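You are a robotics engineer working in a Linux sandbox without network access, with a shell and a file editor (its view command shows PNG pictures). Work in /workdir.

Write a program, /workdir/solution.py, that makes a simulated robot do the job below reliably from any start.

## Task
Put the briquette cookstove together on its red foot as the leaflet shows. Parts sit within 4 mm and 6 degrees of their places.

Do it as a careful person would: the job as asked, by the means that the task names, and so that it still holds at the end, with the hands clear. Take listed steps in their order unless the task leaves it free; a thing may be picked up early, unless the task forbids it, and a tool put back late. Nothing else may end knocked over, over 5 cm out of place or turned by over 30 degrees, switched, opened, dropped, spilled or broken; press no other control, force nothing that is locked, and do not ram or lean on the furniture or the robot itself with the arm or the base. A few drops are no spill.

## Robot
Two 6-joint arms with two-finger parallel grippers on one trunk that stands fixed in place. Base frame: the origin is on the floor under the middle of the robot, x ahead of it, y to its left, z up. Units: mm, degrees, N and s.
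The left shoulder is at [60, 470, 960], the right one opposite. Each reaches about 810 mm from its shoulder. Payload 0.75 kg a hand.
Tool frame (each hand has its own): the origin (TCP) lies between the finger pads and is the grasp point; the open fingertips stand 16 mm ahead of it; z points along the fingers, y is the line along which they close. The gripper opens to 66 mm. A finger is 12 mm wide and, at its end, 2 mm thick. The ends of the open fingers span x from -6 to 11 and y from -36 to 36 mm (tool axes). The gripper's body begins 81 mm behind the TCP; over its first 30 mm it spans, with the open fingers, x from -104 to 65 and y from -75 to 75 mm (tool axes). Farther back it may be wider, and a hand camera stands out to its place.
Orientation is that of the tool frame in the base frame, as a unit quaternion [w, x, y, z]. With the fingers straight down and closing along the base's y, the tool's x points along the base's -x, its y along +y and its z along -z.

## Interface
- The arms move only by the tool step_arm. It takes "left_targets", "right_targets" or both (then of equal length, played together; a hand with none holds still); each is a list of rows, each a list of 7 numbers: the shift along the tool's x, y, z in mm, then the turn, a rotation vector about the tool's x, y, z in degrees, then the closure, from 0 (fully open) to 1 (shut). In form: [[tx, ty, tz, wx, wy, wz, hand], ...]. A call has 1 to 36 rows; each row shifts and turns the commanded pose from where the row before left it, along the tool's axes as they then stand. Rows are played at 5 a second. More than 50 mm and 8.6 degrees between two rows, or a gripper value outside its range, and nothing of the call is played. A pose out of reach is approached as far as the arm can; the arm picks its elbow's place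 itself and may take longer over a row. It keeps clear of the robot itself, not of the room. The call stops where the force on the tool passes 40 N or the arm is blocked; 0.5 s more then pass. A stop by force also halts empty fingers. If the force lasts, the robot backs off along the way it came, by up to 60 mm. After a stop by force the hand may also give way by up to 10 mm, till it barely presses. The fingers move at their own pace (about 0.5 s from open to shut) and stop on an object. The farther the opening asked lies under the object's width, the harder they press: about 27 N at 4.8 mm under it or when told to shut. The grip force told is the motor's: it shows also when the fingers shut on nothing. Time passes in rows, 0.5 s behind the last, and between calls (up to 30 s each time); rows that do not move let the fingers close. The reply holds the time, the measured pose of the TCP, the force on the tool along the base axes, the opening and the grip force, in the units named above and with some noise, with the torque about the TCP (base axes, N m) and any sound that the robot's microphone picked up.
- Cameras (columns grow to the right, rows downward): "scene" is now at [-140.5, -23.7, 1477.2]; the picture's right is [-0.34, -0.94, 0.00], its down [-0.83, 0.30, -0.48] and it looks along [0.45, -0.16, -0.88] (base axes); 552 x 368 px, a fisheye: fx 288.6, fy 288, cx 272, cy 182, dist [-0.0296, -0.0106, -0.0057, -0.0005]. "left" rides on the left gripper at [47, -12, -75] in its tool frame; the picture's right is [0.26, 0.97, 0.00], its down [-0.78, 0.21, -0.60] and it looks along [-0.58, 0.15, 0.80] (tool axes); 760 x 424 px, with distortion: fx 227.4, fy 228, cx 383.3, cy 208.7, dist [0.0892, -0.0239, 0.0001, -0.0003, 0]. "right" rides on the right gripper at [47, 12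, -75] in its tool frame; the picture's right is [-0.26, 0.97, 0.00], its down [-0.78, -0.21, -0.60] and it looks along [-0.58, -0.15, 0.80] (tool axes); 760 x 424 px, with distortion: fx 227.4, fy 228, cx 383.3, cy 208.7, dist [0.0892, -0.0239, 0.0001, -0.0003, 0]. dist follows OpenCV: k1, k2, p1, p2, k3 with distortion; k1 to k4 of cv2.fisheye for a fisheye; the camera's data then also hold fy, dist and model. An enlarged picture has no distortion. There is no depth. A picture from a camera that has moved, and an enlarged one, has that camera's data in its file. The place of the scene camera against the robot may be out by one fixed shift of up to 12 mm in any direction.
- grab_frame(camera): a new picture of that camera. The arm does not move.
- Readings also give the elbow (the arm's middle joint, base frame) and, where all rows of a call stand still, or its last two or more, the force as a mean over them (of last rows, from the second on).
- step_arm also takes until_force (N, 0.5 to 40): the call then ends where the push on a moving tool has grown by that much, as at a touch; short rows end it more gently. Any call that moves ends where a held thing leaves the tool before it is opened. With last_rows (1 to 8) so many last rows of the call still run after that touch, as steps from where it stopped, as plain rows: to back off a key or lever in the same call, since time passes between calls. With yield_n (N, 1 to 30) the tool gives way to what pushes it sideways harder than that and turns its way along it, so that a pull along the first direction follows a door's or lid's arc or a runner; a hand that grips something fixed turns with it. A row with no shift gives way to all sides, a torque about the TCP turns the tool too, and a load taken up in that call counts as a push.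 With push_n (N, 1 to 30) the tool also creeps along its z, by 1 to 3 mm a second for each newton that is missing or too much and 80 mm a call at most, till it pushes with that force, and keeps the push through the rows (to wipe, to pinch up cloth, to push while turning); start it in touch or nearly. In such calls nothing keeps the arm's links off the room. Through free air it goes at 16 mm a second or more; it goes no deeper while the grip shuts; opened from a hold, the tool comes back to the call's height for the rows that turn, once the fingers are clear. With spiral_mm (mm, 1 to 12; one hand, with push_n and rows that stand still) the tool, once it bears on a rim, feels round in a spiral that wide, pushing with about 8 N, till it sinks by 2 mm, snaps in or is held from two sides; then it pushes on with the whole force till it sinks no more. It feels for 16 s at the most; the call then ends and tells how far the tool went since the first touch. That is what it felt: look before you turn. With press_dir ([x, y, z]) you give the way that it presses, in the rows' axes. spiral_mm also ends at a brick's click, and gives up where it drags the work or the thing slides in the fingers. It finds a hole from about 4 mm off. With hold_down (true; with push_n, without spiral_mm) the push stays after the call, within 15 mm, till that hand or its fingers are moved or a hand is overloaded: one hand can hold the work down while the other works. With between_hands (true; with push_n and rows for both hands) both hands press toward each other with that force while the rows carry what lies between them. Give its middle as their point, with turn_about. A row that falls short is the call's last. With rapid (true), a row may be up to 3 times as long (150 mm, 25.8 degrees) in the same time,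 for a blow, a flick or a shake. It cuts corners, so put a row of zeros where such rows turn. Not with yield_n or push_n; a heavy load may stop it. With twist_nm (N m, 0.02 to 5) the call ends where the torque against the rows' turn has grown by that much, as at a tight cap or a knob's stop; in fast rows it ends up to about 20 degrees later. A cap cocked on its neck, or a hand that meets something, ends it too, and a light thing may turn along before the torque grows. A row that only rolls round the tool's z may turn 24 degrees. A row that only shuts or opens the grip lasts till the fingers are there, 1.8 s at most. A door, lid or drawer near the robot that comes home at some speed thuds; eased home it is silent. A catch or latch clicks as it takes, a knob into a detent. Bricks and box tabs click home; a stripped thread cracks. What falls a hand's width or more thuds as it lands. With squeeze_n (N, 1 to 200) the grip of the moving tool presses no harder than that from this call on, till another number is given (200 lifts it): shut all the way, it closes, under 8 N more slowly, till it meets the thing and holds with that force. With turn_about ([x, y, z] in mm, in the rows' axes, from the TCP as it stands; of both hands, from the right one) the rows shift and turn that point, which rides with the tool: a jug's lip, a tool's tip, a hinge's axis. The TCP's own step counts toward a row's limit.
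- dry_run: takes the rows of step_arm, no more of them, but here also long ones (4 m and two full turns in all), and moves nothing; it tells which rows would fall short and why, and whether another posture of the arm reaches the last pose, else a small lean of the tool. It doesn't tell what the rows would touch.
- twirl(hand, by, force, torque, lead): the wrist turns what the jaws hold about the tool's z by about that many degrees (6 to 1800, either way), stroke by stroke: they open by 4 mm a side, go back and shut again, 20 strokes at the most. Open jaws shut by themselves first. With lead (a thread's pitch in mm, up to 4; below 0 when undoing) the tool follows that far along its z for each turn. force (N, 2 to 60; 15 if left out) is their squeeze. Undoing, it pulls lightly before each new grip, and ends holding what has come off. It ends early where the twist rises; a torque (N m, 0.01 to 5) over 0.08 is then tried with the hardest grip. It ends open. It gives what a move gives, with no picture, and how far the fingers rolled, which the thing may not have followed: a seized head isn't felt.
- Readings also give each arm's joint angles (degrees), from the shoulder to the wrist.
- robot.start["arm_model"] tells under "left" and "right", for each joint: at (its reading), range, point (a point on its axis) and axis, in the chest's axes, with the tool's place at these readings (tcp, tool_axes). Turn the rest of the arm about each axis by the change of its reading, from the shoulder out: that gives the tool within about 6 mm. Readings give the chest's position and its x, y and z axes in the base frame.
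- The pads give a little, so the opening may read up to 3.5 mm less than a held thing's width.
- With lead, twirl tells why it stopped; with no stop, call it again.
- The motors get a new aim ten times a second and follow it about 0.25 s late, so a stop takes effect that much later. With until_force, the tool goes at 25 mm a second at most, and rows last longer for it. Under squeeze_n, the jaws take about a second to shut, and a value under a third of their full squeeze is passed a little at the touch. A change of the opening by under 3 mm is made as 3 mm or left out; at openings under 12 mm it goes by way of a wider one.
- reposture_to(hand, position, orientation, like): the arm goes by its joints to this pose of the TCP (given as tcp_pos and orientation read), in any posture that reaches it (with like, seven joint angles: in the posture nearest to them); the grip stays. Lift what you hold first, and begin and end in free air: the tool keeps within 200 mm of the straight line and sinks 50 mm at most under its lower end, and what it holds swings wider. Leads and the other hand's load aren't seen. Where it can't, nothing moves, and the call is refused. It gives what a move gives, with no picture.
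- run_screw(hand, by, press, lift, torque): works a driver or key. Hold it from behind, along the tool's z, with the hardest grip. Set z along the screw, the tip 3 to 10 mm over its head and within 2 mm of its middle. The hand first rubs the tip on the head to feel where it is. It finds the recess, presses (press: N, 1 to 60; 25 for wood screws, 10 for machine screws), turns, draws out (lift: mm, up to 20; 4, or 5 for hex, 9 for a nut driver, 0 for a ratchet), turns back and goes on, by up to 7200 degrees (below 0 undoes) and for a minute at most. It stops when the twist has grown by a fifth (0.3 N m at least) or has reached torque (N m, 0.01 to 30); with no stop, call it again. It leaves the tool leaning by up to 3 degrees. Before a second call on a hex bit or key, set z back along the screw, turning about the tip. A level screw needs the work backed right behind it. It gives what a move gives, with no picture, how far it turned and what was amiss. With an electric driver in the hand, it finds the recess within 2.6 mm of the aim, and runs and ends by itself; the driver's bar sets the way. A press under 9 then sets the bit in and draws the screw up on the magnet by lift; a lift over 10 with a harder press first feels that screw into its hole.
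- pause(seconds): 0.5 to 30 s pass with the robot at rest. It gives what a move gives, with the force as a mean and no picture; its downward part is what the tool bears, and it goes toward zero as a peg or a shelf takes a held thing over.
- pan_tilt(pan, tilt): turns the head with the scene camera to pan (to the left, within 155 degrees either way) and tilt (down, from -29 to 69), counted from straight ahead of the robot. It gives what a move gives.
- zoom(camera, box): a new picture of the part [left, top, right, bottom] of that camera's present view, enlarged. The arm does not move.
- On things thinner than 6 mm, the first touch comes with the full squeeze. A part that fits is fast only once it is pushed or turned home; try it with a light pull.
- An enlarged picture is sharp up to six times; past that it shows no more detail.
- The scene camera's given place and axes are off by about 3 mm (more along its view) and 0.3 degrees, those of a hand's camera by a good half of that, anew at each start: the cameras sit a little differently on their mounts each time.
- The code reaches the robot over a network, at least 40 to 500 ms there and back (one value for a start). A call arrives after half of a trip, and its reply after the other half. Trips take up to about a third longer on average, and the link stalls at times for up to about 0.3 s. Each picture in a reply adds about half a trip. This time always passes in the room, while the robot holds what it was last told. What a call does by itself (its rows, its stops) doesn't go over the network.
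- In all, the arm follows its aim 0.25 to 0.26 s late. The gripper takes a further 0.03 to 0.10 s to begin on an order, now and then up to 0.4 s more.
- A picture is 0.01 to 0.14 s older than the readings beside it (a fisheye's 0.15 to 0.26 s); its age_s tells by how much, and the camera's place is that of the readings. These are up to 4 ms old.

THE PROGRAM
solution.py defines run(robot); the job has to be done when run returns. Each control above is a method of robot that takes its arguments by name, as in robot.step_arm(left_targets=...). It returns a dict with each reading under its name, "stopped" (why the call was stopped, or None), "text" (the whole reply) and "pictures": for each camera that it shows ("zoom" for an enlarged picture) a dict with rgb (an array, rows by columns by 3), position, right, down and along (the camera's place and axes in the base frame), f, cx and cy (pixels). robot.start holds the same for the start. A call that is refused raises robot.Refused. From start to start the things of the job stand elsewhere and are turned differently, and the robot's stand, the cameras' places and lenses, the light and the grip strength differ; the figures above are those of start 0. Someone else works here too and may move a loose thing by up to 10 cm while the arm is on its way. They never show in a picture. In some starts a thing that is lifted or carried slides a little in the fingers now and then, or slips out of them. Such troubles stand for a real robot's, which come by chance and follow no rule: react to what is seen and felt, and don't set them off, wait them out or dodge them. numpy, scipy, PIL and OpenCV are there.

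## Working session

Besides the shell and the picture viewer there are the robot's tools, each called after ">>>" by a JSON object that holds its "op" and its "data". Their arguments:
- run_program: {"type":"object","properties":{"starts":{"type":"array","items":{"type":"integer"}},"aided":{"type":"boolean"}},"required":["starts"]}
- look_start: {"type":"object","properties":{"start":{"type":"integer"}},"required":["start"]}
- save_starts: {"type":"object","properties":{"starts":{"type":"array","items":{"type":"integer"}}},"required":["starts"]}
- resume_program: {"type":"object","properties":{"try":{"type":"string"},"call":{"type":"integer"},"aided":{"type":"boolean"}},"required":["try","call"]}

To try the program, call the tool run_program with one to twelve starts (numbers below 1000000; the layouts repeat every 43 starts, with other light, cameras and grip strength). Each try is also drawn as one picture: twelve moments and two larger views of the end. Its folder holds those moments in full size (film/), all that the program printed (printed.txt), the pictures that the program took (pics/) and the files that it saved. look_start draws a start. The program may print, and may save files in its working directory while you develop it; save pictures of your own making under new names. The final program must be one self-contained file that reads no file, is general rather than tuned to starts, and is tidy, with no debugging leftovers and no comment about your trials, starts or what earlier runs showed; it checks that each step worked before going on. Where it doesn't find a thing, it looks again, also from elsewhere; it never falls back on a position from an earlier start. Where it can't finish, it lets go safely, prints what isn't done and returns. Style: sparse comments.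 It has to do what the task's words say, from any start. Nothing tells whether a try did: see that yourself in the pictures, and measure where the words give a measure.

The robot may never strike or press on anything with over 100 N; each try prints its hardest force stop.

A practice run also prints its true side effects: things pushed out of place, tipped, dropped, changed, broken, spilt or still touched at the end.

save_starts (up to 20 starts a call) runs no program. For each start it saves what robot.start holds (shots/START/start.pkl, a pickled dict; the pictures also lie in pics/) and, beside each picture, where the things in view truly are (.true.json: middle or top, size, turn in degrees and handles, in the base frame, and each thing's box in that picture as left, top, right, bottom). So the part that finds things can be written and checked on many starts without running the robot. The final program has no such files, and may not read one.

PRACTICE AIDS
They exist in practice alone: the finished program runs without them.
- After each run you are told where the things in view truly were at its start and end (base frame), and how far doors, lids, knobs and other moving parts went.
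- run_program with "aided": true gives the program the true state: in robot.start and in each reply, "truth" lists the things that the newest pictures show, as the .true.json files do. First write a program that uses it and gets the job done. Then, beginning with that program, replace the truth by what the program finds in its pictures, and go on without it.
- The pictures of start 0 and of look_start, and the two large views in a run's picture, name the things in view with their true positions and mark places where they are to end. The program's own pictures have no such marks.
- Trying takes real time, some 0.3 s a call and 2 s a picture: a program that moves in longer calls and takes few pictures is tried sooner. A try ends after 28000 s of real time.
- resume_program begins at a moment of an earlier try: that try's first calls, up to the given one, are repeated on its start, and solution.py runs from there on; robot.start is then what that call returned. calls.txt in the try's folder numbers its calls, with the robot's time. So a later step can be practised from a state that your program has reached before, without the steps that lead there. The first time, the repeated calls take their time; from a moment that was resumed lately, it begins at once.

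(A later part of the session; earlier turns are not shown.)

```bash
cd /workdir && cat src/c_vision.py
```

```text
# ---------------------------------------------------------------- pictures and pose fitting

class Node:
    """A frame that rides on its parent, with or without a shape."""

    def __init__(self, name, T=np.eye(4), parent=None, shape=None):
        self.name, self.T, self.parent, self.shape = name, T.copy(), parent, shape
        self.at = None

    def world(self):
        return self.parent.world() @ self.T if self.parent else self.T

    def rides_on(self, other):
        return self is other or (self.parent is not None and self.parent.rides_on(other))

    def nudge(self, d):
        self.T = self.T @ screw(d)


class Belief:
    """The joint covariance of all that is estimated. A frame counts six: mm and degrees about its own axes."""

    def __init__(self):
        self.cov, self.items = np.zeros((0, 0)), []

    def add(self, item, spread):
        item.at = slice(len(self.cov), len(self.cov) + len(spread))
        self.cov = np.pad(self.cov, (0, len(spread)))
        self.items.append(item)
        self.loosen(item, spread)
        return item

    def loosen(self, item, spread, frame=None):
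        root = np.diag(spread) if frame is None else adjoint(inv(item.world()) @ frame) * spread
        self.cov[item.at, item.at] += root @ root.T

    def stir(self, node, shift, turn):
        """Allows for a slide and a turn on the level."""
        self.loosen(node, (shift, shift, 0, 0, 0, turn), pose(p=apply(node.world(), node.shape.centre)))

    def reset(self, node, T, parent, spread=(0,) * 6):
        node.T, node.parent = T.copy(), parent
        self.cov[node.at] = self.cov[:, node.at] = 0
        self.loosen(node, spread)

    def twist(self, node, frame):
        """How the node moves with each estimated quantity, told in the given frame."""
        G = np.zeros((6, len(self.cov)))
        while node:
            if node.at:
                G[:, node.at] += adjoint(inv(frame) @ node.world())
            node = node.parent
        return G

    def between(self, node, other, frame=None):
        frame = node.world() if frame is None else frame
        return self.twist(node, frame) - self.twist(other, frame)

    def spread(self, node, other):
        G = self.between(node, other)
        return np.sqrt(np.maximum(np.diag(G @ self.cov @ G.T), 0))

    def replace(self, node, G):
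        self.cov[node.at] = G @ self.cov
        self.cov[:, node.at] = self.cov @ G.T

    def attach(self, node, parent):
        self.replace(node, self.between(node, parent))
        node.T, node.parent = inv(parent.world()) @ node.world() if parent else node.world(), parent

    def state(self):
        return self.cov.copy(), [dict(vars(item)) for item in self.items]

    def restore(self, state):
        self.cov = state[0].copy()
        for item, values in zip(self.items, state[1]):
            vars(item).update(values)

    def nudge(self, x):
        for item in self.items:
            item.nudge(x[item.at])


def camera_pose(pic):
    u, _, v = np.linalg.svd(np.c_[pic['right'], pic['down'], pic['along']])
    return pose(u @ v, pic['position'])


class View:
    """A picture and the frame of the camera that took it."""

    def __init__(self, pic, camera):
        self.pic, self.camera, self.f = pic, camera, pic['f']
        self.size = np.array(pic['rgb'].shape[1::-1])
        c = np.log(cv2.GaussianBlur(pic['rgb'].astype(np.float32), (0, 0), 0.7) + 14)
        self.tint = np.dstack([c.mean(2), c[..., 0] - c[..., 1], c[..., 1] - c[..., 2]]) * np.float32(CHANNELS)
        self.blurs = {}

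    def blurred(self, blur):
        """The colours, and the way that the edges run (as doubled angles), both spread by so many pixels."""
        if blur not in self.blurs:
            g = cv2.Sobel(self.tint, -1, 1, 0) / 4 + 1j * cv2.Sobel(self.tint, -1, 0, 1) / 4
            size = norm(g) + 1e-6
            ways = (g * g).sum(2) * np.tanh(size / 0.15) / size ** 2
            self.blurs[blur] = [cv2.GaussianBlur(image, (0, 0), 0.7 * blur) for image in (self.tint, np.dstack([ways.real, ways.imag]))]
        return self.blurs[blur]

    def pixels(self, X):
        pic = self.pic
        z = np.maximum(X[..., 2], 1e-3)
        a, b = X[..., 0] / z, X[..., 1] / z
        if pic.get('model') == 'fisheye':
            r = np.hypot(a, b) + 1e-9
            t = np.arctan(r)
            g = t * np.polyval([*pic['dist'][::-1], 1], t * t) / r
            a, b = a * g, b * g
        elif 'dist' in pic:
            k1, k2, p1, p2, k3 = pic['dist']
            r2 = np.minimum(a * a + b * b, 3.6)
            g = 1 + k1 * r2 + k2 * r2 ** 2 + k3 * r2 ** 3
            a, b = a * g + 2 * p1 * a * b + p2 * (r2 + 2 * a * a), b * g + p1 * (r2 + 2 * b * b) + 2 * p2 * a * b
        return np.stack([pic['cx'] + self.f * a, pic['cy'] + pic.get('fy', self.f) * b], -1)

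    def project(self, P):
        return self.pixels(apply(inv(self.camera.world()), P))

    def inside(self, uv, border=3):
        return ((uv > border) & (uv < self.size - 1 - border)).all(-1)

    def sample(self, uv, image=None):
        uv = uv.astype(np.float32)
        return cv2.remap(self.tint if image is None else image, uv[..., 0], uv[..., 1], cv2.INTER_LINEAR,
                         borderMode=cv2.BORDER_REPLICATE)


def first_hit(bodies, eye, rays, swell):
    best, what, who = np.full(len(rays), np.inf), np.zeros(len(rays), int), np.full(len(rays), None)
    for body in bodies:
        T = inv(body.world())
        o, d = apply(T, eye), rays @ T[:3, :3].T
        to = body.shape.centre - o
        near = np.flatnonzero(to @ to - np.maximum(d @ to, 0) ** 2 < (body.shape.radius + body.shape.margin + 1) ** 2)
        if len(near):
            t, material = body.shape.cast(o, d[near], swell)
            nearer = t < best[near]
            best[near[nearer]], what[near[nearer]], who[near[nearer]] = t[nearer], material[nearer], body
    return best, what, who


class Trace:
    """The edge points of one body that a view should show, with the change of colour expected across each."""

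    def __init__(self, view, body, others, count=260):
        self.view, self.body = view, body
        W, C, shape = body.world(), view.camera.world(), body.shape
        eye = C[:3, 3]
        self.scale = view.f / max(apply(inv(C), apply(W, shape.centre))[2], 0.5 * norm(apply(W, shape.centre) - eye))
        P, D = shape.edges(apply(inv(W), eye), max(3.0 / self.scale, shape.radius * 12 / count))
        X, along = apply(W, P), D @ W[:3, :3].T
        rays, depth = unit(X - eye), norm(X - eye)
        across = np.cross(rays, along)
        keep = view.inside(view.project(X)) & (rays @ C[:3, 2] > 0.4) & (norm(across) > 0.25)
        P, D, X, rays, depth, across = (a[keep] for a in (P, D, X, rays, depth, unit(across)))
        keep = first_hit(others, eye, rays, -0.35)[0] > depth - 0.5
        P, D, X, rays, depth, across = (a[keep] for a in (P, D, X, rays, depth, across))
        step = across * max(0.9, 1.2 / self.scale)
        sides = [first_hit(others, eye, unit(X + s * step - eye), 0.0) for s in (1, -1)]
        keep = np.all([(t > depth - np.where(who == body, 24, 7)) & (m != ROBOT) for t, m, who in sides], 0)
        ma, mb = sides[0][1], sides[1][1]
        self.P, self.D, self.across = P[keep], D[keep], (across @ W[:3, :3])[keep]
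        ma, mb = ma[keep], mb[keep]
        change = (TINT[ma] - TINT[mb]) * CHANNELS
        shaded = (np.minimum(ma, mb) == BARE) & (norm(self.P[:, :2]) < shape.bore + 0.5)
        self.signed = (norm(change) > 0.3) & ((ma != STEEL) & (mb != STEEL) | (norm(change) > 0.9)) & ~shaded
        self.change = unit(change)
        self.outline = (ma != mb) | (shape.material == STEEL)
        # Beside the table, and in the shadow under a rim, the background may be as dark as the part.
        ground = eye + rays[keep] * (TABLE - eye[2]) / np.minimum(rays[keep, 2:], -1e-3)
        shadow = shape.distance(apply(inv(W), ground + 10 * UP)) < -0.5
        murky = (ma + mb == BARE + BLACK) & ((ground[:, 0] < 390) | (np.abs(ground[:, 1]) > 750) | shadow)
        self.owed = np.where(murky, 0.3, 1.0)
        self.place()

    def place(self):
        T = inv(self.view.camera.world()) @ self.body.world()
        self.X = apply(T, self.P)
        self.uv = self.view.pixels(self.X)
        self.t = unit(self.view.pixels(apply(T, self.P + 0.2 * self.D)) - self.uv)
        n = self.t[:, ::-1] * (1, -1)
        side = self.view.pixels(apply(T, self.P + 0.2 * self.across)) - self.uv
        self.n = n * np.where((n * side).sum(1) < 0, -1, 1)[:, None]

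    def jacobian(self):
        """How each point moves in the picture as the body shifts and turns."""
        R = self.view.camera.world()[:3, :3].T @ self.body.world()[:3, :3]
        slope = np.stack([self.view.pixels(self.X + 0.1 * e) - self.uv for e in R.T], 2) * 10
        return np.concatenate([slope, np.radians(np.cross(self.P[:, None], slope))], 2)

    def agreement(self, uv, blur):
        """For each of several placings of the points, how much of an edge the blurred picture has there."""
        tint, ways = self.view.blurred(blur)
        d, (x, y) = self.n[:, None] * 1.2 * blur, self.n.T
        signed = np.einsum('nkc,nc->nk', self.view.sample(uv + d, tint) - self.view.sample(uv - d, tint), self.change) / 0.3
        either = np.einsum('nkc,cn->nk', self.view.sample(uv, ways), [x * x - y * y, 2 * x * y]) * (0.5 + 0.6 * blur)
        return np.where(self.outline, 1.0, 0.4) @ np.tanh(np.where(self.signed[:, None], signed, either))

    def match(self, reach):
        """Finds the picture's edge along each normal, within reach pixels."""
        self.place()
        n = int(np.ceil(reach)) + 2
        s = np.arange(-n, n + 1.0)
        uv = self.uv[:, None] + s[:, None] * self.n[:, None]
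        profile = sum(self.view.sample(uv + k * self.t[:, None]) for k in (-1.5, 0, 1.5)) / 3
        g = profile[:, 2:] - profile[:, :-2]
        r = np.where(self.signed[:, None], np.einsum('nkc,nc->nk', g, self.change), norm(g))
        a, b, c, s = r[:, :-2], r[:, 1:-1], r[:, 2:], s[2:-2]
        worth = np.where((b >= a) & (b > c), np.sqrt(np.clip(b, 0, 0.6)), 0) * np.exp(-0.7 * (s / reach) ** 2)
        k = worth.argmax(1)
        i = np.arange(len(k))
        a, b, c = a[i, k], b[i, k], c[i, k]
        self.offset = s[k] + np.clip((a - c) / (2 * np.minimum(a - 2 * b + c, -1e-6)), -0.5, 0.5)
        self.strength = np.clip((b - 0.03) / 0.12, 0, 1) * (worth[i, k] > 0)
        self.found = self.uv + self.offset[:, None] * self.n

    def detail(self):
        """For each point, how clear an edge lies right on it."""
        close = max(1.5, 0.6 * self.scale)
        self.match(close)
        return self.strength * (np.abs(self.offset) < close)

    def confirmed(self, tolerance):
        """Which of the points have an edge close by."""
        close = max(1.2, tolerance * self.scale)
        self.match(close)
        return (np.abs(self.offset) < close) & (self.strength > 0.15)

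    def leverage(self):
        """How far each point moves across its edge as the body shifts and turns."""
        return np.einsum('nik,ni->nk', self.jacobian(), self.n)


def traces_of(views, bodies, others, count=260):
    traces = []
    for view in views:
        C = view.camera.world()
        for body in bodies:
            X = apply(inv(C) @ body.world(), body.shape.centre)
            slack = view.f * body.shape.radius / max(X[2], 1)
            if X[2] > 10 and view.inside(view.pixels(X), -slack):
                traces.append(Trace(view, body, others, count))
    return [t for t in traces if len(t.P) >= 4]


GOOD = 0.85
DICE = np.random.default_rng(0)


class Fit:
    """Moves what is believed, as far as its covariance allows, until the bodies' edges lie on those in the views."""

    def __init__(self, belief, views, bodies, others):
        self.belief, self.views, self.bodies, self.others = belief, views, bodies, others
        size, axes = np.linalg.eigh(belief.cov)
        self.root = axes[:, size > 1e-8] * np.sqrt(size[size > 1e-8])
        self.before = belief.state()
        self.x = np.zeros(self.root.shape[1])
        self.H = np.eye(len(self.x))
        self.traces, self.rivals, self.merit = [], [], 1.0

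    def undo(self):
        self.after = self.belief.state()
        self.belief.restore(self.before)
        return self

    def adopt(self):
        """Takes the fit over; the poorer it is, the more of the former doubt stays."""
        kept = np.clip((GOOD - self.merit) / 0.25, 0, 1) ** 2
        self.belief.restore(self.after)
        self.belief.cov = kept * self.before[0] + (1 - kept) * self.root @ np.linalg.solve(self.H, self.root.T)
        return self

    def move(self, dx):
        self.x = self.x + dx
        self.belief.nudge(self.root @ dx)
        return self

    def trace(self, count):
        self.traces = traces_of(self.views, self.bodies, self.others, count)
        for t in self.traces:
            t.G = self.belief.between(t.body, t.view.camera) @ self.root

    def step(self, reach):
        H, g = np.eye(len(self.x)), -self.x
        for t in self.traces:
            t.place()
            r = ((t.found - t.uv) * t.n).sum(1)
            gate = max(0.7 + reach / 3, 0.7 * reach * t.scale)
            noise = np.hypot(0.5, 0.25 * t.scale) * np.sqrt(1 + len(r) / 40)
            w = t.strength * np.where(t.outline, 1, 0.5) / (1 + (r / gate) ** 2) ** 2 / noise ** 2
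            J = t.leverage()
            known = J.T @ (J * w[:, None])
            damp = t.G.T @ np.linalg.inv(np.eye(6) + known * 0.12 ** 2)
            H, g = H + damp @ known @ t.G, g + damp @ J.T @ (w * r)
        self.H = H
        self.move(np.linalg.solve(H, g))

    def search(self, tries=2500, within=np.inf):
        """A search from blurred to sharp over what is believed possible, or within so many mm. Notes the runners-up."""
        self.trace(90)
        if not self.traces:
            return self
        Js = [t.jacobian() @ t.G for t in self.traces]
        count = sum(len(J) for J in Js)
        size, axes = np.linalg.eigh(sum(np.einsum('nik,nil->kl', J, J) / t.scale ** 2 for t, J in zip(self.traces, Js)) / count)
        axes = (axes / np.sqrt(1 + size / within ** 2))[:, size > min(0.1, 0.1 * size.max())]
        Js = [J @ axes for J in Js]
        swing = {v: np.sqrt(np.concatenate([(J ** 2).sum((1, 2)) for t, J in zip(self.traces, Js) if t.view is v]).mean())
                 for v in {t.view for t in self.traces}}
        x = DICE.normal(size=(tries, axes.shape[1])) * 1.3
        x[0] = 0
        for level in (0.16, 0.11, 0.075, 0.05, 0.03):
            score, H = 0, np.eye(x.shape[1])
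            for t, J in zip(self.traces, Js):
                blur = max(1, round(level * swing[t.view]))
                score = score + t.agreement((t.uv[..., None] + J @ x.T).transpose(0, 2, 1), blur) / count
                H += np.einsum('nik,nil->kl', J, J) * 3 / (count * blur ** 2)
            x, best = x[np.argsort(0.003 * ((self.x + x @ axes.T) ** 2).sum(1) - score)], []
            while len(x) and len(best) < tries // 60:
                best.append(x[0])
                x = x[((x - x[0]) @ H * (x - x[0])).sum(1) > 3]
            x = np.repeat(best, 24, 0)
            x = np.vstack([best, x + DICE.multivariate_normal(0 * x[0], np.linalg.inv(H), len(x))])
        self.rivals = [self.x + axes @ x for x in best[1:4]]
        return self.move(axes @ best[0])

    def refine(self, reaches=(4, 2.5, 1.5, 1)):
        """Reaches are in mm at the body."""
        for reach in reaches:
            self.trace(260)
            for _ in range(2):
                for t in self.traces:
                    t.match(max(1.6 + reach / 2, reach * t.scale))
                self.step(reach)
                self.step(reach)
        return self

    def support(self, body=None, tolerance=0.9, view=None):
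        """The share of the outline that the pictures confirm, and the number of points behind it."""
        good = count = 0
        for t in self.traces:
            if body in (None, t.body) and view in (None, t.view):
                seen = t.confirmed(tolerance)
                good, count = good + (seen & t.outline).sum(), count + np.maximum(seen, t.owed)[t.outline].sum()
        return good / max(count, 1), count

    def firmness(self, body):
        """The same share for that motion of the body which the pictures rule out the least."""
        sure = told = np.diag(np.repeat([1, np.radians(body.shape.radius) ** 2], 3))
        for t in self.traces:
            if t.body is body:
                good = t.confirmed(0.9)
                J = t.leverage() * (np.where(t.outline, 1, 0.5) * np.maximum(good, t.owed) ** 0.5)[:, None] / t.scale
                sure, told = sure + J[good].T @ J[good], told + J.T @ J
        return eigh(sure, told)[0][0]

    def judge(self, focus):
        """Rates the fit by how well the bodies in focus are seen, and sets it aside."""
        shares = {body: [self.support(body, view=view) for view in self.views] for body in focus}
        self.missed = [body for body in focus if not self.confirms(body) or any(s < 0.3 and n > 40 for s, n in shares[body])]
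        least = min(self.support(body)[0] - 0.8 * max(0.6 - self.firmness(body), 0) for body in focus)
        self.merit = (least + self.support()[0]) / 2 - 0.2 * bool(self.missed)
        return self.undo()

    def confirms(self, body):
        share, count = self.support(body)
        return share > 0.55 and count >= 10

    def refutes(self, body, tolerance=0.9):
        share, count = self.support(body, tolerance)
        return share < 0.45 and count >= 20


def better(fit, rival, margin=0.03):
    return rival if rival.merit > fit.merit + margin else fit
```

```bash
cd /workdir && cat src/d_table.py src/e_arm.py
```

```text
# ---------------------------------------------------------------- finding things on the table

class TableMap:
    """A picture laid flat on the table, as differences from the bare table's colour."""
    CELL = 4.0

    def __init__(self, view, solids):
        self.view = view
        self.xy = np.stack(np.meshgrid(np.arange(160, 860, self.CELL), np.arange(-760, 760, self.CELL), indexing='ij'), -1)
        x, y = self.xy.transpose(2, 0, 1)
        tint, seen = self.layer(0, solids)
        middle = seen & (x > 380) & (x < 720) & (np.abs(y) < 560)
        terms = np.stack([(x / 500) ** i * (y / 500) ** j for i in range(3) for j in range(3 - i)], -1)
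        self.bare = np.median(tint[middle], 0)
        for limit in (0.25, 0.15, 0.1):
            clean = middle & (norm(tint - self.bare) < limit)
            self.bare = terms @ np.linalg.lstsq(terms[clean], tint[clean], rcond=None)[0]
        self.clear = norm(tint - self.bare) < 0.25
        self.edge = x[(self.clear[:, np.abs(y[0]) < 450].mean(1) > 0.5).argmax(), 0] + 8

    def is_bare(self, spot, radius):
        return self.clear[norm(self.xy - spot) < radius].mean() > 0.9

    def layer(self, height, solids):
        """The colours at that height over the table, and where no known solid is in the line of sight."""
        P, eye = np.dstack([self.xy, np.full(self.xy.shape[:2], TABLE + height)]), self.view.camera.world()[:3, 3]
        uv, free = self.view.project(P), np.isinf(first_hit(solids, eye, unit(P - eye).reshape(-1, 3), 3.0)[0])
        return self.view.sample(uv), self.view.inside(uv) & free.reshape(P.shape[:2])

    def spots(self, material, radius, height, solids, edge, count=8):
        """The likeliest places of a thing of that colour and size."""
        tint, seen = self.layer(height, solids)
        change = ((tint - self.bare) * (seen & (self.xy[..., 0] > edge))[..., None]).astype(np.float32)
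        differs = np.minimum(norm(change) / 0.3, 1)
        n = int(radius / self.CELL) + 6
        r = np.hypot(*np.mgrid[-n:n + 1, -n:n + 1]) * self.CELL
        disc, around = r <= radius, (r > radius + 8) & (r < radius + 22)
        colour = cv2.filter2D(change, -1, disc / disc.sum())
        score = cv2.filter2D(differs, -1, disc / disc.sum() - 0.6 * around / around.sum())
        wanted = TINT[material] * CHANNELS
        score -= 0.3 * norm(colour - wanted) / norm(wanted).clip(0.7)
        found = []
        for _ in range(count):
            spot = self.xy[np.unravel_index(score.argmax(), score.shape)]
            score[norm(self.xy - spot) < max(radius, 30)] = -np.inf
            found.append(spot)
        return found


# ---------------------------------------------------------------- the arms

class Trouble(Exception):
    """A step that did not work out."""


UPPER, FORE, WRIST, BEND = 305.9, 300.0, 199.8, 11.23
LOWEST, HIGHEST = np.array([-170, -100, 24, -165, 14, -168]), np.array([170, 68, 170, 165, 120, 168])
PLAY = np.array([0.13, 1.2, 0.24, 0.1, 0.08, 0.1])
OFFSETS = np.array([1.3, 0.5, 0.5, 3.5, 2.5, 2, 7, 5, 2])
OPEN = 66.0


def tool(p, heading, tilt):
    """Fingers down, closing level, and leant by tilt so that they point towards the heading."""
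    return pose(rot_z(heading) @ rot_y(180 - tilt), p)


class Arm:
    """One arm. Its joint offsets and the shift of its base are learnt from what its camera sees."""

    def __init__(self, robot, belief, side):
        start = robot.start
        self.robot, self.belief, self.side, self.name = robot, belief, side, 'left' if side > 0 else 'right'
        self.shoulder = np.add(start['chest position'], (60, 470 * side, 0))
        self.error = np.zeros(9)
        belief.add(self, self.error)
        self.commanded = self.pose_in(start)
        self.q = self.inverse(self.commanded)
        self.hand = belief.add(Node('hand', self.commanded), (0.6, 0.6, 0.6, 0.2, 0.2, 0.2))
        self.distrust()
        self.mount = inv(self.commanded) @ camera_pose(start['pictures'][self.name])
        self.camera = belief.add(Node(self.name, self.mount, self.hand), (1.4, 1.4, 2.2, 0.25, 0.25, 0.25))
        self.shapes = make_finger(1), make_finger(-1), make_palm(side), make_link(FORE, 38), make_link(UPPER, 38)
        self.lag, self.heading = np.array([0, -0.7, 0.2, 0, -0.2, 0]), np.zeros(6)
        self.free_lag = self.lag
        self.opening = self.asked = start[self.name + '_opening']
        self.held = self.grip = self.taken = None

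    def nudge(self, d):
        self.error = self.error + d

    def distrust(self):
        """Allows for as much error in the joints and the base as an arm has before anything is learnt."""
        root = np.zeros((len(self.belief.cov), 9))
        root[self.at], root[self.hand.at] = np.diag(OFFSETS), self.sensitivity(self.q) * OFFSETS
        self.belief.cov += root @ root.T

    def pose_in(self, reply):
        w, x, y, z = reply[self.name + '_orientation']
        return pose(Rotation.from_quat([x, y, z, w]).as_matrix(), reply[self.name + '_tcp_pos'])

    def frames(self, q):
        upper = pose(rot_z(q[0]) @ rot_y(q[1] + BEND), self.shoulder)
        fore = pose(rot_z(q[0]) @ rot_y(q[1] + q[2]), apply(upper, UPPER * UP))
        R = fore[:3, :3] @ rot_z(q[3]) @ rot_y(q[4]) @ rot_z(q[5])
        return pose(R, apply(fore, FORE * UP) + WRIST * R[:, 2]), fore, upper

    def inverse(self, T):
        d = T[:3, 3] - WRIST * T[:3, 2] - self.shoulder
        span = norm(d)
        if not 20 < span < UPPER + FORE:
            return None
        rise = np.degrees(np.arctan2(norm(d[:2]), d[2]))
        upper = rise - np.degrees(np.arccos((UPPER ** 2 + span ** 2 - FORE ** 2) / (2 * UPPER * span)))
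        fore = rise + np.degrees(np.arccos((FORE ** 2 + span ** 2 - UPPER ** 2) / (2 * FORE * span)))
        M = (rot_z(bearing(d)) @ rot_y(fore)).T @ T[:3, :3]
        return np.array([bearing(d), upper - BEND, fore - upper + BEND, bearing(M[:, 2]), lean_of(M), bearing((-M[2, 0], M[2, 1]))])

    def model(self, q):
        return shifted(self.frames(q + self.error[:6])[0], self.error[6:])

    def sensitivity(self, q):
        back = inv(self.model(q))
        turns = [unscrew(back @ self.model(q + 0.1 * e)) * 10 for e in np.eye(6)]
        return np.c_[np.transpose(turns), np.vstack([back[:3, :3], np.zeros((3, 3))])]

    def joints_for(self, T):
        """The joint readings at which the hand is truly at T, or None."""
        residual = inv(self.model(self.q)) @ self.hand.T
        q = self.inverse(shifted(T @ inv(residual), -self.error[6:]))
        if q is not None:
            q = q - self.error[:6]
            if ((q > LOWEST) & (q < HIGHEST)).all():
                return q

    def strain(self, T):
        """How awkward the posture for T is: little when easy, infinite when out of reach."""
        q = self.joints_for(T)
        if q is None:
            return np.inf
        over = np.maximum([(52 - q[2]) / 14, (38 - q[4]) / 12, (abs(q[3]) - 50) / 40, (abs(q[5]) - 110) / 30, (q[2] - 150) / 10], 0)
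        return (over ** 2).sum() + (q[5] / 200) ** 2

    def bodies(self, T=None, opening=None):
        """The arm's own solids, as it is or as it would be at T."""
        q = self.q if T is None else self.joints_for(T)
        return self.bodies_at(q, self.hand if T is None else Node('hand', T), self.opening if opening is None else opening)

    def bodies_at(self, q, hand, opening):
        _, fore, upper = self.frames(q)
        frames = flat(0, opening / 2, 0), flat(0, -opening / 2, 0), np.eye(4), fore, upper
        return [Node(self.name, *body) for body in zip(frames, (hand, hand, hand, None, None), self.shapes)]

    def follow(self, reading):
        """Carries the hand's estimated pose over to a new reading."""
        q = self.inverse(reading)
        if q is None:
            raise Trouble('the %s arm is at full stretch' % self.name)
        old, new = self.model(self.q), self.model(q)
        step = unscrew(inv(old) @ new)
        way = norm(step[:3]) + 3 * norm(step[3:])
        kept = np.exp(-way / 200)
        G = kept * self.belief.twist(self.hand, self.hand.T)
        G[:, self.at] = self.sensitivity(q) - kept * self.sensitivity(self.q)
        self.belief.replace(self.hand, G)
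        self.belief.loosen(self.hand, np.repeat([0.8, 0.25], 3) * np.sqrt(1 - kept ** 2 + 0.03 * min(way, 2)))
        self.hand.T, self.q = new @ screw(kept * unscrew(inv(old) @ self.hand.T)), q

    def take(self, reply):
        self.follow(self.pose_in(reply))
        self.opening = reply[self.name + '_opening']
        self.force = np.array(reply[self.name + '_wrist_force'])

    def send(self, rows):
        closure = max(1 - self.asked / OPEN, 0.0)
        for i in range(0, len(rows), 36):
            batch = [[*map(float, row), closure] for row in rows[i:i + 36]]
            reply = self.robot.step_arm(**{self.name + '_targets': batch})
            self.take(reply)
            if reply['stopped']:
                self.commanded = self.pose_in(reply)
                raise Trouble('the %s arm was %s' % (self.name, reply['stopped']))

    def rows_to(self, T):
        step = unscrew(inv(self.commanded) @ T)
        n = int(max(norm(step[:3]) / 48, norm(step[3:]) / 8.4)) + 1
        self.commanded = T
        return [np.r_[rotvec(np.radians(step[3:]) * i / n).T @ step[:3], step[3:]] / n for i in range(n)]

    def play(self, way, pace=30.0):
        """Moves through the joint readings of way, pace mm a row, leading each joint by its play and its learnt lag."""
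        rows, q = [], self.q
        for goal in way:
            length = norm(self.model(goal)[:3, 3] - self.model(q)[:3, 3])
            n = int(max(length, 7 * np.abs(goal - q).max()) / pace) + 1
            self.heading = np.clip(self.heading + (goal - q) / 0.06, -1, 1)
            for point in np.linspace(q, goal, n + 1)[1:]:
                rows += self.rows_to(self.frames(point + self.lag + PLAY * self.heading)[0])
            q = goal
        self.send(rows + [np.zeros(6)])
        self.lag = self.lag + 0.7 * np.clip(q - self.q, -1.5, 1.5)

    def reach(self, T):
        q = self.joints_for(T)
        if q is None:
            raise Trouble('a place is out of the %s arm\'s reach' % self.name)
        return q

    def straight(self, T, pace=12.0):
        start = self.hand.T
        step = unscrew(inv(start) @ T)
        n = int(norm(step[:3]) / 15) + 1
        self.play([self.reach(start @ screw(step * (i + 1) / n)) for i in range(n)], pace)

    def lift(self, height):
        """Goes straight up, and on till the sag under a load is made good."""
        goal = shifted(self.hand.T, UP * height)
        for _ in range(3):
            self.straight(goal)
            if self.miss(goal)[2] > -7:
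                break
        self.free_lag = self.lag

    def ease(self, T, point=(0, 0, 0)):
        """A short step that brings a point of the hand to its place, sparing the shoulder a reversal through its play."""
        goal = self.reach(T)
        back = self.q[1] - goal[1]
        if 0 < back < 0.6:
            J = adjoint(inv(pose(T[:3, :3].T, point))) @ self.sensitivity(goal)[:, :6] * np.c_[[3, 3, 0.5, 1.5, 1.5, 1.5]]
            goal = goal + back * np.insert(np.linalg.lstsq(np.delete(J, 1, 1), -J[:, 1], rcond=None)[0], 1, 1)
        self.play([goal], 8.0)

    def miss(self, T, point=(0, 0, 0)):
        return apply(self.hand.T, point) - apply(T, point)

    def descend(self, T, tolerance, point=(0, 0, 0), stride=12.0):
        """Comes down to T in ever shorter steps, then corrects until the point is within tolerance."""
        for _ in range(int(self.miss(T, point)[2] / stride) + 5):
            height = self.miss(T, point)[2]
            self.ease(shifted(T, UP * (max(height - stride, height / 3) if height > 6 else 0)), point)
            if norm(self.miss(T, point) * (1, 1, 0.5)) < tolerance:
                return
            if self.force[2] > 18 and self.miss(T, point)[2] > max(height - 1, 3):
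                raise Trouble('the %s hand has come down on something' % self.name)

    def wiggle(self, radius):
        """Leads the hand once round a small level circle."""
        start = self.commanded
        way = [shifted(start, polar(radius, a)) for a in range(0, 361, 45)] + [start, start]
        self.send([row for T in way for row in self.rows_to(T)])

    def relax(self):
        """Takes off whatever push the hand bears on things with."""
        self.heading, self.lag = np.zeros(6), self.free_lag
        self.play([self.q])
        self.lag = self.free_lag

    def fingers(self, opening):
        self.asked = opening
        self.send([np.zeros(6)] * 3)

    def is_gripping(self):
        return max(self.grip.width - 4.5, 1.0) < self.opening < self.grip.width + 4

    def is_empty(self):
        return self.opening < 0.8

    def overlap(self):
        """The share of the pads' span that is still on the held part."""
        slid = apply(inv(self.held.T), TIP)[2] - apply(inv(self.taken), TIP)[2]
        return 1 - slid / (self.grip.top - self.grip.low)
```

```bash
cd /workdir && cat src/f_bench.py
```

```text
# ---------------------------------------------------------------- the workbench: seeing and travelling

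# Of each thing: the radius and height of its blot when it is loose on the table, and the turn after which it looks the same.
BLOTS = dict(foot=(78, 12, 120), grate=(52, 10, 120), ring=(54, 14, 120), block=(42, 20, 180), holder=(42, 12, 180),
             liner=(42, 36, 0), jacket=(56, 50, 0), cup=(30, 11, 0), pillar=(12, 6, 360), rest=(18, 5, 360))
# In the leaflet's order: what each part rests on, and how far from its axis and how high.
SEATS = dict(cup=('foot', 0, 14), pillar=('foot', SOCKET_RADIUS, 14.7), grate=('foot', 0, 66.7), liner=('grate', 0, 4.4),
             jacket=('grate', 0, 4.7), ring=('jacket', 0, 92.4), rest=('ring', SLOT_RADIUS, 13))
# The slender parts stand in a rack, at this height; out of it they lie flat.
RACKS = dict(block=('pillar', 6), holder=('rest', 10))
LAYS = dict(pillar=pose(rot_y(90), (-31, 0, 5.8)), rest=pose(rot_y(90) @ rot_z(90), (-31, 0, 3)))
LOOKOUTS = (430, 400, 0), (480, 150, -25)


def on_table(thing, x, y, yaw):
    return flat(x, y, TABLE, yaw) @ LAYS.get(thing.name, np.eye(4))


def ghost(part, T):
    return Node(part.name, T, None, part.shape)


def clearance(movers, obstacles, table=True):
    """The least gap between two sets of bodies, beyond their margins."""
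    gap = 80.0
    placed = [(o.shape, o.world()) for o in obstacles]
    centres = np.array([apply(W, shape.centre) for shape, W in placed]).reshape(-1, 3)
    radii = np.array([shape.radius + shape.margin for shape, _ in placed])
    for shape, W in ((body.shape, body.world()) for body in movers):
        P = apply(W, shape.points)
        if table:
            gap = min(gap, P[:, 2].min() - TABLE - shape.margin)
        for i in np.flatnonzero(norm(centres - apply(W, shape.centre)) - radii - shape.radius - shape.margin < gap):
            near = P[norm(P - centres[i]) < radii[i] + gap + shape.margin]
            if len(near):
                other, frame = placed[i]
                gap = min(gap, other.distance(apply(inv(frame), near)).min() - shape.margin - other.margin)
    return gap


class Bench:
    def __init__(self, robot):
        self.robot, self.belief, self.shapes = robot, Belief(), make_shapes()
        self.left, self.right = self.arms = [Arm(robot, self.belief, side) for side in (1, -1)]
        self.lenses = dict(robot.start['pictures'])
        self.things = {name: self.add(name) for name in BLOTS if name not in LAYS}
        self.stock = {name: [thing] for name, thing in self.things.items()}
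        for name in LAYS:
            rack = self.rack_of(name)
            self.stock[name] = [self.add(name, T, rack, (0.5, 0.5, 0, 1.2, 1.2, 1.5)) for T in self.places(name, rack)]
        self.parts, self.missing = [], list(self.things.values())
        self.leaflet = Node('leaflet', flat(900, 0, TABLE), None, Shape(BARE).box((250, 900), 0, 290))
        self.scene = None
        for arm in self.arms:
            self.gauge(arm, View(self.lenses[arm.name], arm.camera))

    def other(self, arm):
        return self.arms[arm is self.left]

    def add(self, name, T=np.eye(4), parent=None, spread=(0,) * 6):
        return self.belief.add(Node(name, T, parent, self.shapes[name]), spread)

    def group(self, node):
        return [p for p in self.parts if p.rides_on(node)]

    def apart_from(self, node):
        return [p for p in self.parts if not p.rides_on(node)]

    def loose(self):
        return [p for p in self.parts if p.parent is None]

    def solids(self):
        return self.parts + self.left.bodies() + self.right.bodies()

    def rack_of(self, name):
        return next((self.things[rack] for rack, (content, _) in RACKS.items() if content == name), None)

    def places(self, name, support):
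        """Where such parts stand on that rack or support."""
        if support.name in RACKS:
            return [flat(0, k * RACK_PITCH, RACKS[support.name][1]) for k in (-1, 0, 1)]
        _, radius, height = SEATS[name]
        turn = flat(0, 0, 0, yaw_of(self.things['foot'].T) - yaw_of(support.world()) if name == 'ring' else 0)
        return [turn @ pose(rot_z(a), polar(radius, a, height)) for a in (THIRDS if radius else (0,))]

    def vacant(self, name, support):
        taken = [p.T[:3, 3] for p in self.parts if p.name == name and p.parent is support]
        return [T for T in self.places(name, support) if all(norm(T[:3, 3] - p) > 25 for p in taken)]

    def set_loose(self, thing, T, shift, turn):
        self.belief.reset(thing, T, None)
        self.belief.stir(thing, shift, turn)

    # ------------------------------------------------------------ pictures

    def snap(self, camera, points=None):
        """A new picture, enlarged round the points if there are any."""
        if points is None:
            pic = self.robot.grab_frame(camera=camera.name)['pictures'][camera.name]
        else:
            lens = View(self.lenses[camera.name], camera)
            uv = np.clip(lens.project(points), 0, lens.size - 1)
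            frame = np.array([1.0, 1.0]) if camera is self.scene else lens.size / lens.size[1]
            half = frame * np.clip((np.ptp(uv, axis=0) / 2 / frame).max() + 6, 36, lens.size[1] / 2 - 2)
            middle = np.clip((uv.min(0) + uv.max(0)) / 2, half, lens.size - 1 - half)
            box = [int(v) for v in (*(middle - half), *(middle + half))]
            pic = self.robot.zoom(camera=camera.name, box=box)['pictures']['zoom']
        for arm in self.arms:
            if camera is arm.camera:
                arm.follow(camera_pose(pic) @ inv(arm.mount))
        return View(pic, camera)

    def extent(self, bodies, margin=0.0):
        P = np.vstack([apply(b.world(), b.shape.corners) for b in bodies])
        return np.vstack([P + margin * s * e for e in np.eye(3) for s in (1, -1)])

    def doubt(self, body, camera):
        spread = self.belief.spread(body, camera)
        return norm(spread[:3]) + np.radians(norm(spread[3:])) * body.shape.radius

    def fit(self, views, focus, bodies=None):
        """The best of a fit from the present belief and fits after ever narrower searches; it is not yet adopted."""
        def new():
            return Fit(self.belief, views, bodies or self.parts, self.solids())

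        fit = new().refine((2.5, 1.5, 1)).judge(focus)
        if fit.merit < GOOD or max(self.doubt(body, view.camera) for view in views for body in focus) > 8:
            wide = new().search().refine().judge(focus)
            fit = better(fit, wide, 0)
            for x in wide.rivals:
                if fit.merit < GOOD:
                    fit = better(fit, new().move(x).refine().judge(focus))
        for within in (6, 2.5):
            if fit.merit < GOOD:
                fit = better(fit, new().move(fit.x).search(within=within).refine((within / 2, 1.3, 1)).judge(focus))
        return fit

    def loose_fit(self, views, focus):
        """A fit that allows for hands that are further off than believed, and for a part that has slid in the fingers."""
        state, holder, fits = self.belief.state(), next((arm for arm in self.arms if arm.held in focus), None), []
        for arm in self.arms:
            self.belief.loosen(arm.hand, (3, 3, 3, 1, 1, 1))
        if holder and len(focus) > 1:
            for view in views:
                fit = self.fit([view], [body for body in focus if body is not holder.held], self.apart_from(holder.held))
                if not fit.missed:
                    fit.adopt()
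        for slide in (0, -9, -18, 9):
            if holder:
                self.belief.reset(holder.held, holder.taken @ flat(0, 0, slide), holder.hand)
                self.belief.loosen(holder.held, (4.5, 1, 4.5, 3, 10, 3), holder.hand.T)
            fits.append(self.fit(views, focus))
            if fits[-1].merit > GOOD or not holder:
                break
        self.belief.restore(state)
        return max(fits, key=lambda f: f.merit)

    def gauge(self, arm, view=None):
        """Finds the fingertips in the hand's own picture, till it is known how the camera sits."""
        if self.belief.spread(arm.camera, arm.hand)[:3].max() > 0.6:
            view, bodies = view or self.snap(arm.camera), arm.bodies()
            fit = Fit(self.belief, [view], bodies[:2], self.parts + bodies).search().refine()
            seen = sum(t.confirmed(0.9).mean() > 0.78 for t in fit.traces) == 2
            fit.undo()
            if seen:
                fit.adopt()
            note('gauge', arm.name, seen, unscrew(inv(arm.mount) @ arm.camera.T), self.belief.spread(arm.camera, arm.hand) * 10)

    def look(self, cameras, focus, points):
        """Fits all that the cameras see round the points. The bodies in focus have to be where they are believed to be."""
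        for thing in self.loose():
            self.belief.stir(thing, 0.15, 0.1)
        views = [self.snap(c, None if max(self.doubt(b, c) for b in focus) > 14 else points) for c in cameras]
        fit = self.fit(views, focus)
        if fit.merit < GOOD:
            fit = better(fit, self.loose_fit(views, focus))
        if fit.missed:
            raise Trouble('the %s is not seen where it should be' % fit.missed[0].name)
        fit.adopt()
        doubted = [thing for thing in self.loose() if fit.refutes(thing)]
        for thing in doubted:
            self.belief.stir(thing, 3, 2)
        if doubted:
            self.review()

    # ------------------------------------------------------------ the survey

    def overview(self, test):
        """Enlarged views of the whole table, and the loose things for which the test of their fit holds."""
        views = [self.snap(self.scene, [(x, y + dy, TABLE) for x in (330, 760) for dy in (-250, 250)]) for y in (380, 0, -380)]
        fit = Fit(self.belief, views, self.parts, self.solids()).refine((1.5,))
        picked = [thing for thing in self.loose() if test(fit, thing)]
        fit.undo()
        return views, picked

    def review(self):
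        for thing in self.overview(lambda fit, thing: fit.refutes(thing, 4))[1]:
            raise Trouble('the %s has been moved' % thing.name)

    def survey(self):
        """With the arms out of the way, finds every loose thing that is not where it was last seen."""
        for arm in self.arms:
            self.park(arm)
        if self.scene is None:
            self.robot.pan_tilt(pan=0, tilt=48)
            self.robot.pause(seconds=0.5)
            self.lenses['scene'] = self.robot.grab_frame(camera='scene')['pictures']['scene']
            self.scene = self.belief.add(Node('scene', camera_pose(self.lenses['scene'])), (6, 6, 6, 0.3, 0.3, 0.3))
        self.map = TableMap(self.snap(self.scene), self.solids())
        views, moved = self.overview(lambda fit, thing: fit.support(thing)[1] >= 20 and not fit.confirms(thing))
        for thing in moved:
            self.lose(thing)
        self.seek(self.map, views)
        for (x, y, heading), arm in product(LOOKOUTS, self.arms):
            if self.missing and not arm.held:
                self.travel(arm, tool((x, y * arm.side, 1030), heading * arm.side, 0))
                views = [self.snap(arm.camera)]
                Fit(self.belief, views, self.parts, self.solids()).search().refine().undo().adopt()
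                self.seek(TableMap(views[0], self.solids()), views)
                self.park(arm)
        for thing in self.missing:
            raise Trouble('the %s is not to be found' % thing.name)

    def lose(self, thing):
        self.parts = self.apart_from(thing)
        self.missing.append(thing)

    def seek(self, table, views):
        for thing in list(self.missing):
            group = [thing] + [p for parts in self.stock.values() for p in parts
                               if p is not thing and p.rides_on(thing) and p not in self.missing]
            state = self.belief.state()
            if (thing.parent and self.find_in_place(group, table.view.camera)) or self.find_on_table(group, table, views):
                self.parts += group
                self.missing.remove(thing)
            else:
                self.belief.restore(state)

    def find_in_place(self, group, camera):
        """A part that got away may stand in a free place nearby, or lean in its mouth."""
        part, state, best = group[0], self.belief.state(), (0.7, None)
        last, solids = part.world()[:3, 3], self.solids() + group
        for support in {self.rack_of(part.name), self.things[SEATS[part.name][0]]} & set(self.parts):
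            for offset in self.vacant(part.name, support):
                if norm((apply(support.world(), offset[:3, 3]) - last)[:2]) < 60:
                    views = [self.snap(camera, self.extent([ghost(part, support.world() @ offset)], 35))]
                    for rise, spread, bonus in ((0, (1, 1, 1, 1.5, 1.5, 3), 0.1), (9, (1.5, 1.5, 4, 12, 12, 5), 0)):
                        self.belief.reset(part, shifted(offset, UP * rise), support, spread)
                        fit = Fit(self.belief, views, self.parts + group, solids).search().refine()
                        share = fit.confirms(part) * fit.support(part)[0] + bonus
                        best = max(best, (share, fit.undo()), key=lambda b: b[0])
                        self.belief.restore(state)
        return best[1] and best[1].adopt()

    def find_on_table(self, group, table, views):
        thing, solids, guesses, best = group[0], self.solids() + group, [], (0, None)
        (radius, height, period), last = BLOTS[thing.name], thing.world()[:2, 3]
        spots = table.spots(thing.shape.material, radius, height, self.solids(), self.map.edge)
        for spot in sorted(spots, key=lambda s: norm(s - last) > 40):
            if any(norm(other.T[:2, 3] - spot) < 40 for other in self.loose()):
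                continue
            view = min(views, key=lambda v: norm(v.project(np.r_[spot, TABLE]) - v.size / 2))
            for yaw in range(0, period or 1, 30):
                self.set_loose(thing, on_table(thing, *spot, yaw), 22, 10 if period else 0)
                fit = Fit(self.belief, [view], group, solids).search(1200).refine((5, 2.5, 1.5))
                share, count = fit.support()
                guesses.append((share * min(count / 60, 1), thing.T))
                fit.undo()
            if max(share for share, _ in guesses) > 0.75:
                break
        for _, T in sorted(guesses, key=lambda g: -g[0])[:3]:
            self.set_loose(thing, T, 5, 3 if period else 0)
            views = [self.snap(table.view.camera, self.extent(group, 15))]
            rough = Fit(self.belief, views, group, solids).search(1200).refine((4, 2))
            if period == 120:
                thing.T = self.best_twist(views, [thing], solids, range(-60, 60, 3))
            if len(group) > 1:
                thing.T = self.best_twist(views, group, solids, range(0, 360, period or 360))
            fit = Fit(self.belief, views, group, solids).refine()
            share = fit.confirms(thing) * fit.support(thing)[0]
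            note('find', thing.name, unscrew(thing.T), share, fit.support(thing)[1])
            best = max(best, (share, fit.undo()), key=lambda b: b[0])
            rough.undo()
            if share > 0.85:
                break
        return best[1] and best[1].adopt()

    def best_twist(self, views, bodies, solids, yaws):
        """The first body's pose, turned about its axis to where the views show the most edges, inner ones too."""
        body, T, scores = bodies[0], bodies[0].T, []
        for yaw in yaws:
            body.T = T @ flat(0, 0, 0, yaw)
            scores.append(np.concatenate([[0], *(t.detail() for t in traces_of(views, bodies, solids))]).mean())
        body.T = T
        return T @ flat(0, 0, 0, yaws[np.argmax(scores)])

    # ------------------------------------------------------------ travelling

    def obstacles(self, arm):
        return self.apart_from(arm.hand) + [self.leaflet] + self.other(arm).bodies()

    def room(self, arm, q, obstacles, table=True):
        hand = Node('hand', arm.model(q))
        load = [Node(p.name, p.T, hand, p.shape) for p in self.group(arm.hand)]
        return clearance(arm.bodies_at(q, hand, max(arm.opening, arm.asked)) + load, obstacles, table)

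    def raised(self, arm, T, height):
        """Joints for T lifted to that height, drawn in and stood upright as far as the reach needs."""
        T = shifted(T, UP * max(height - T[2, 3], 0))
        inward = unit((arm.shoulder - T[:3, 3]) * (1, 1, 0))
        for pull in range(0, 300, 15):
            for upright in (0, 10, 20):
                q = arm.joints_for(shifted(T @ pose(rot_y(upright)), pull * inward))
                if q is not None:
                    return q
        return arm.q

    def route(self, arm, T):
        """The lowest way to T that keeps well clear of everything, and by how much it falls short of that."""
        goal, obstacles = arm.reach(T), self.obstacles(arm)
        wanted = (30 if arm.held else 18) + (1.5 * norm(self.belief.spread(arm.hand, self.scene)[:3]) if self.scene else 0)
        ends = [(arm.model(q)[:3, 3], self.room(arm, q, obstacles)) for q in (arm.q, goal)]
        ways = []
        for height in min(arm.hand.T[2, 3], T[2, 3]) + np.array([0, 30, 60, 90, 120, 160, 200, 250, 300]):
            way = [arm.q, self.raised(arm, arm.hand.T, height), self.raised(arm, T, height), goal]
            shortfall = 0
            for a, b in zip(way, way[1:]):
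                for q in np.linspace(a, b, int(np.abs(b - a).max() / 2.5) + 2)[1:]:
                    p = arm.model(q)[:3, 3]
                    needed = min(wanted, *(gap + 0.2 * norm((p - end)[:2]) - 2 for end, gap in ends))
                    shortfall = max(shortfall, needed - self.room(arm, q, obstacles))
            ways.append((shortfall, way))
            if shortfall <= 0:
                break
        return min(ways, key=lambda w: w[0])

    def travel(self, arm, T, first=True):
        """Goes to T, after sending the other arm away if it is in the way."""
        goal, other = arm.reach(T), self.other(arm)
        if first and self.room(arm, goal, other.bodies()) < min(15, self.room(arm, goal, [])):
            self.park(other, False)
        shortfall, way = self.route(arm, T)
        if first and shortfall > 4:
            self.park(other, False)
            shortfall, way = self.route(arm, T)
        if shortfall > 10:
            raise Trouble('there is no clear way for the %s hand' % arm.name)
        arm.play([b for a, b in zip(way, way[1:]) if np.abs(b - a).max() > 0.3] or [goal], 16 if arm.held else 30)
        arm.free_lag = arm.lag

    def park(self, arm, first=True):
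        T = tool((280, 590 * arm.side, 1030), 28 * arm.side, 0)
        if norm(arm.miss(T)) > 30:
            self.travel(arm, T, first)

    def watch(self, arm, target, ghosts, eye):
        """Posts the idle hand where its camera sees the target points past the ghosts, from another side than eye."""
        middle = target.mean(0)
        solids = self.apart_from(self.other(arm).hand) + ghosts
        posts = []
        for turn, distance, elevation, sight in product(range(-60, 61, 15), (220, 270, 330), (20, 30, 42), (42, 54)):
            heading = bearing(middle - arm.shoulder) + turn
            camera = middle + distance * polar(-np.cos(np.radians(elevation)), heading, np.sin(np.radians(elevation)))
            T = tool(camera, heading, 90 - elevation - sight) @ pose(p=-arm.mount[:3, 3])
            cost = 0.5 * arm.strain(T) + distance / 200 + elevation / 40 + 1.5 * (unit(camera - middle) @ unit(eye - middle)) ** 2
            posts.append((cost + 0.5 * min(norm(arm.miss(T)) / 60, 1), T, camera))
        best = (np.inf, None)
        for cost, T, camera in sorted(posts, key=lambda p: p[0]):
            if cost >= best[0]:
                break
            hidden = first_hit(solids, camera, unit(target - camera), -0.5)[0] < norm(target - camera) - 25
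            cost += 4 * hidden.mean()
            if cost < best[0] and clearance(arm.bodies(T, OPEN), solids + [self.leaflet]) > 28 and self.route(arm, T)[0] < 5:
                best = (cost, T)
        if best[1] is None:
            self.park(arm, False)
            return self.scene
        if norm(unscrew(inv(arm.hand.T) @ best[1]) * (1, 1, 1, 5, 5, 5)) > 25:
            self.travel(arm, best[1], False)
        if arm.asked < OPEN:
            arm.fingers(OPEN)
        return arm.camera
```

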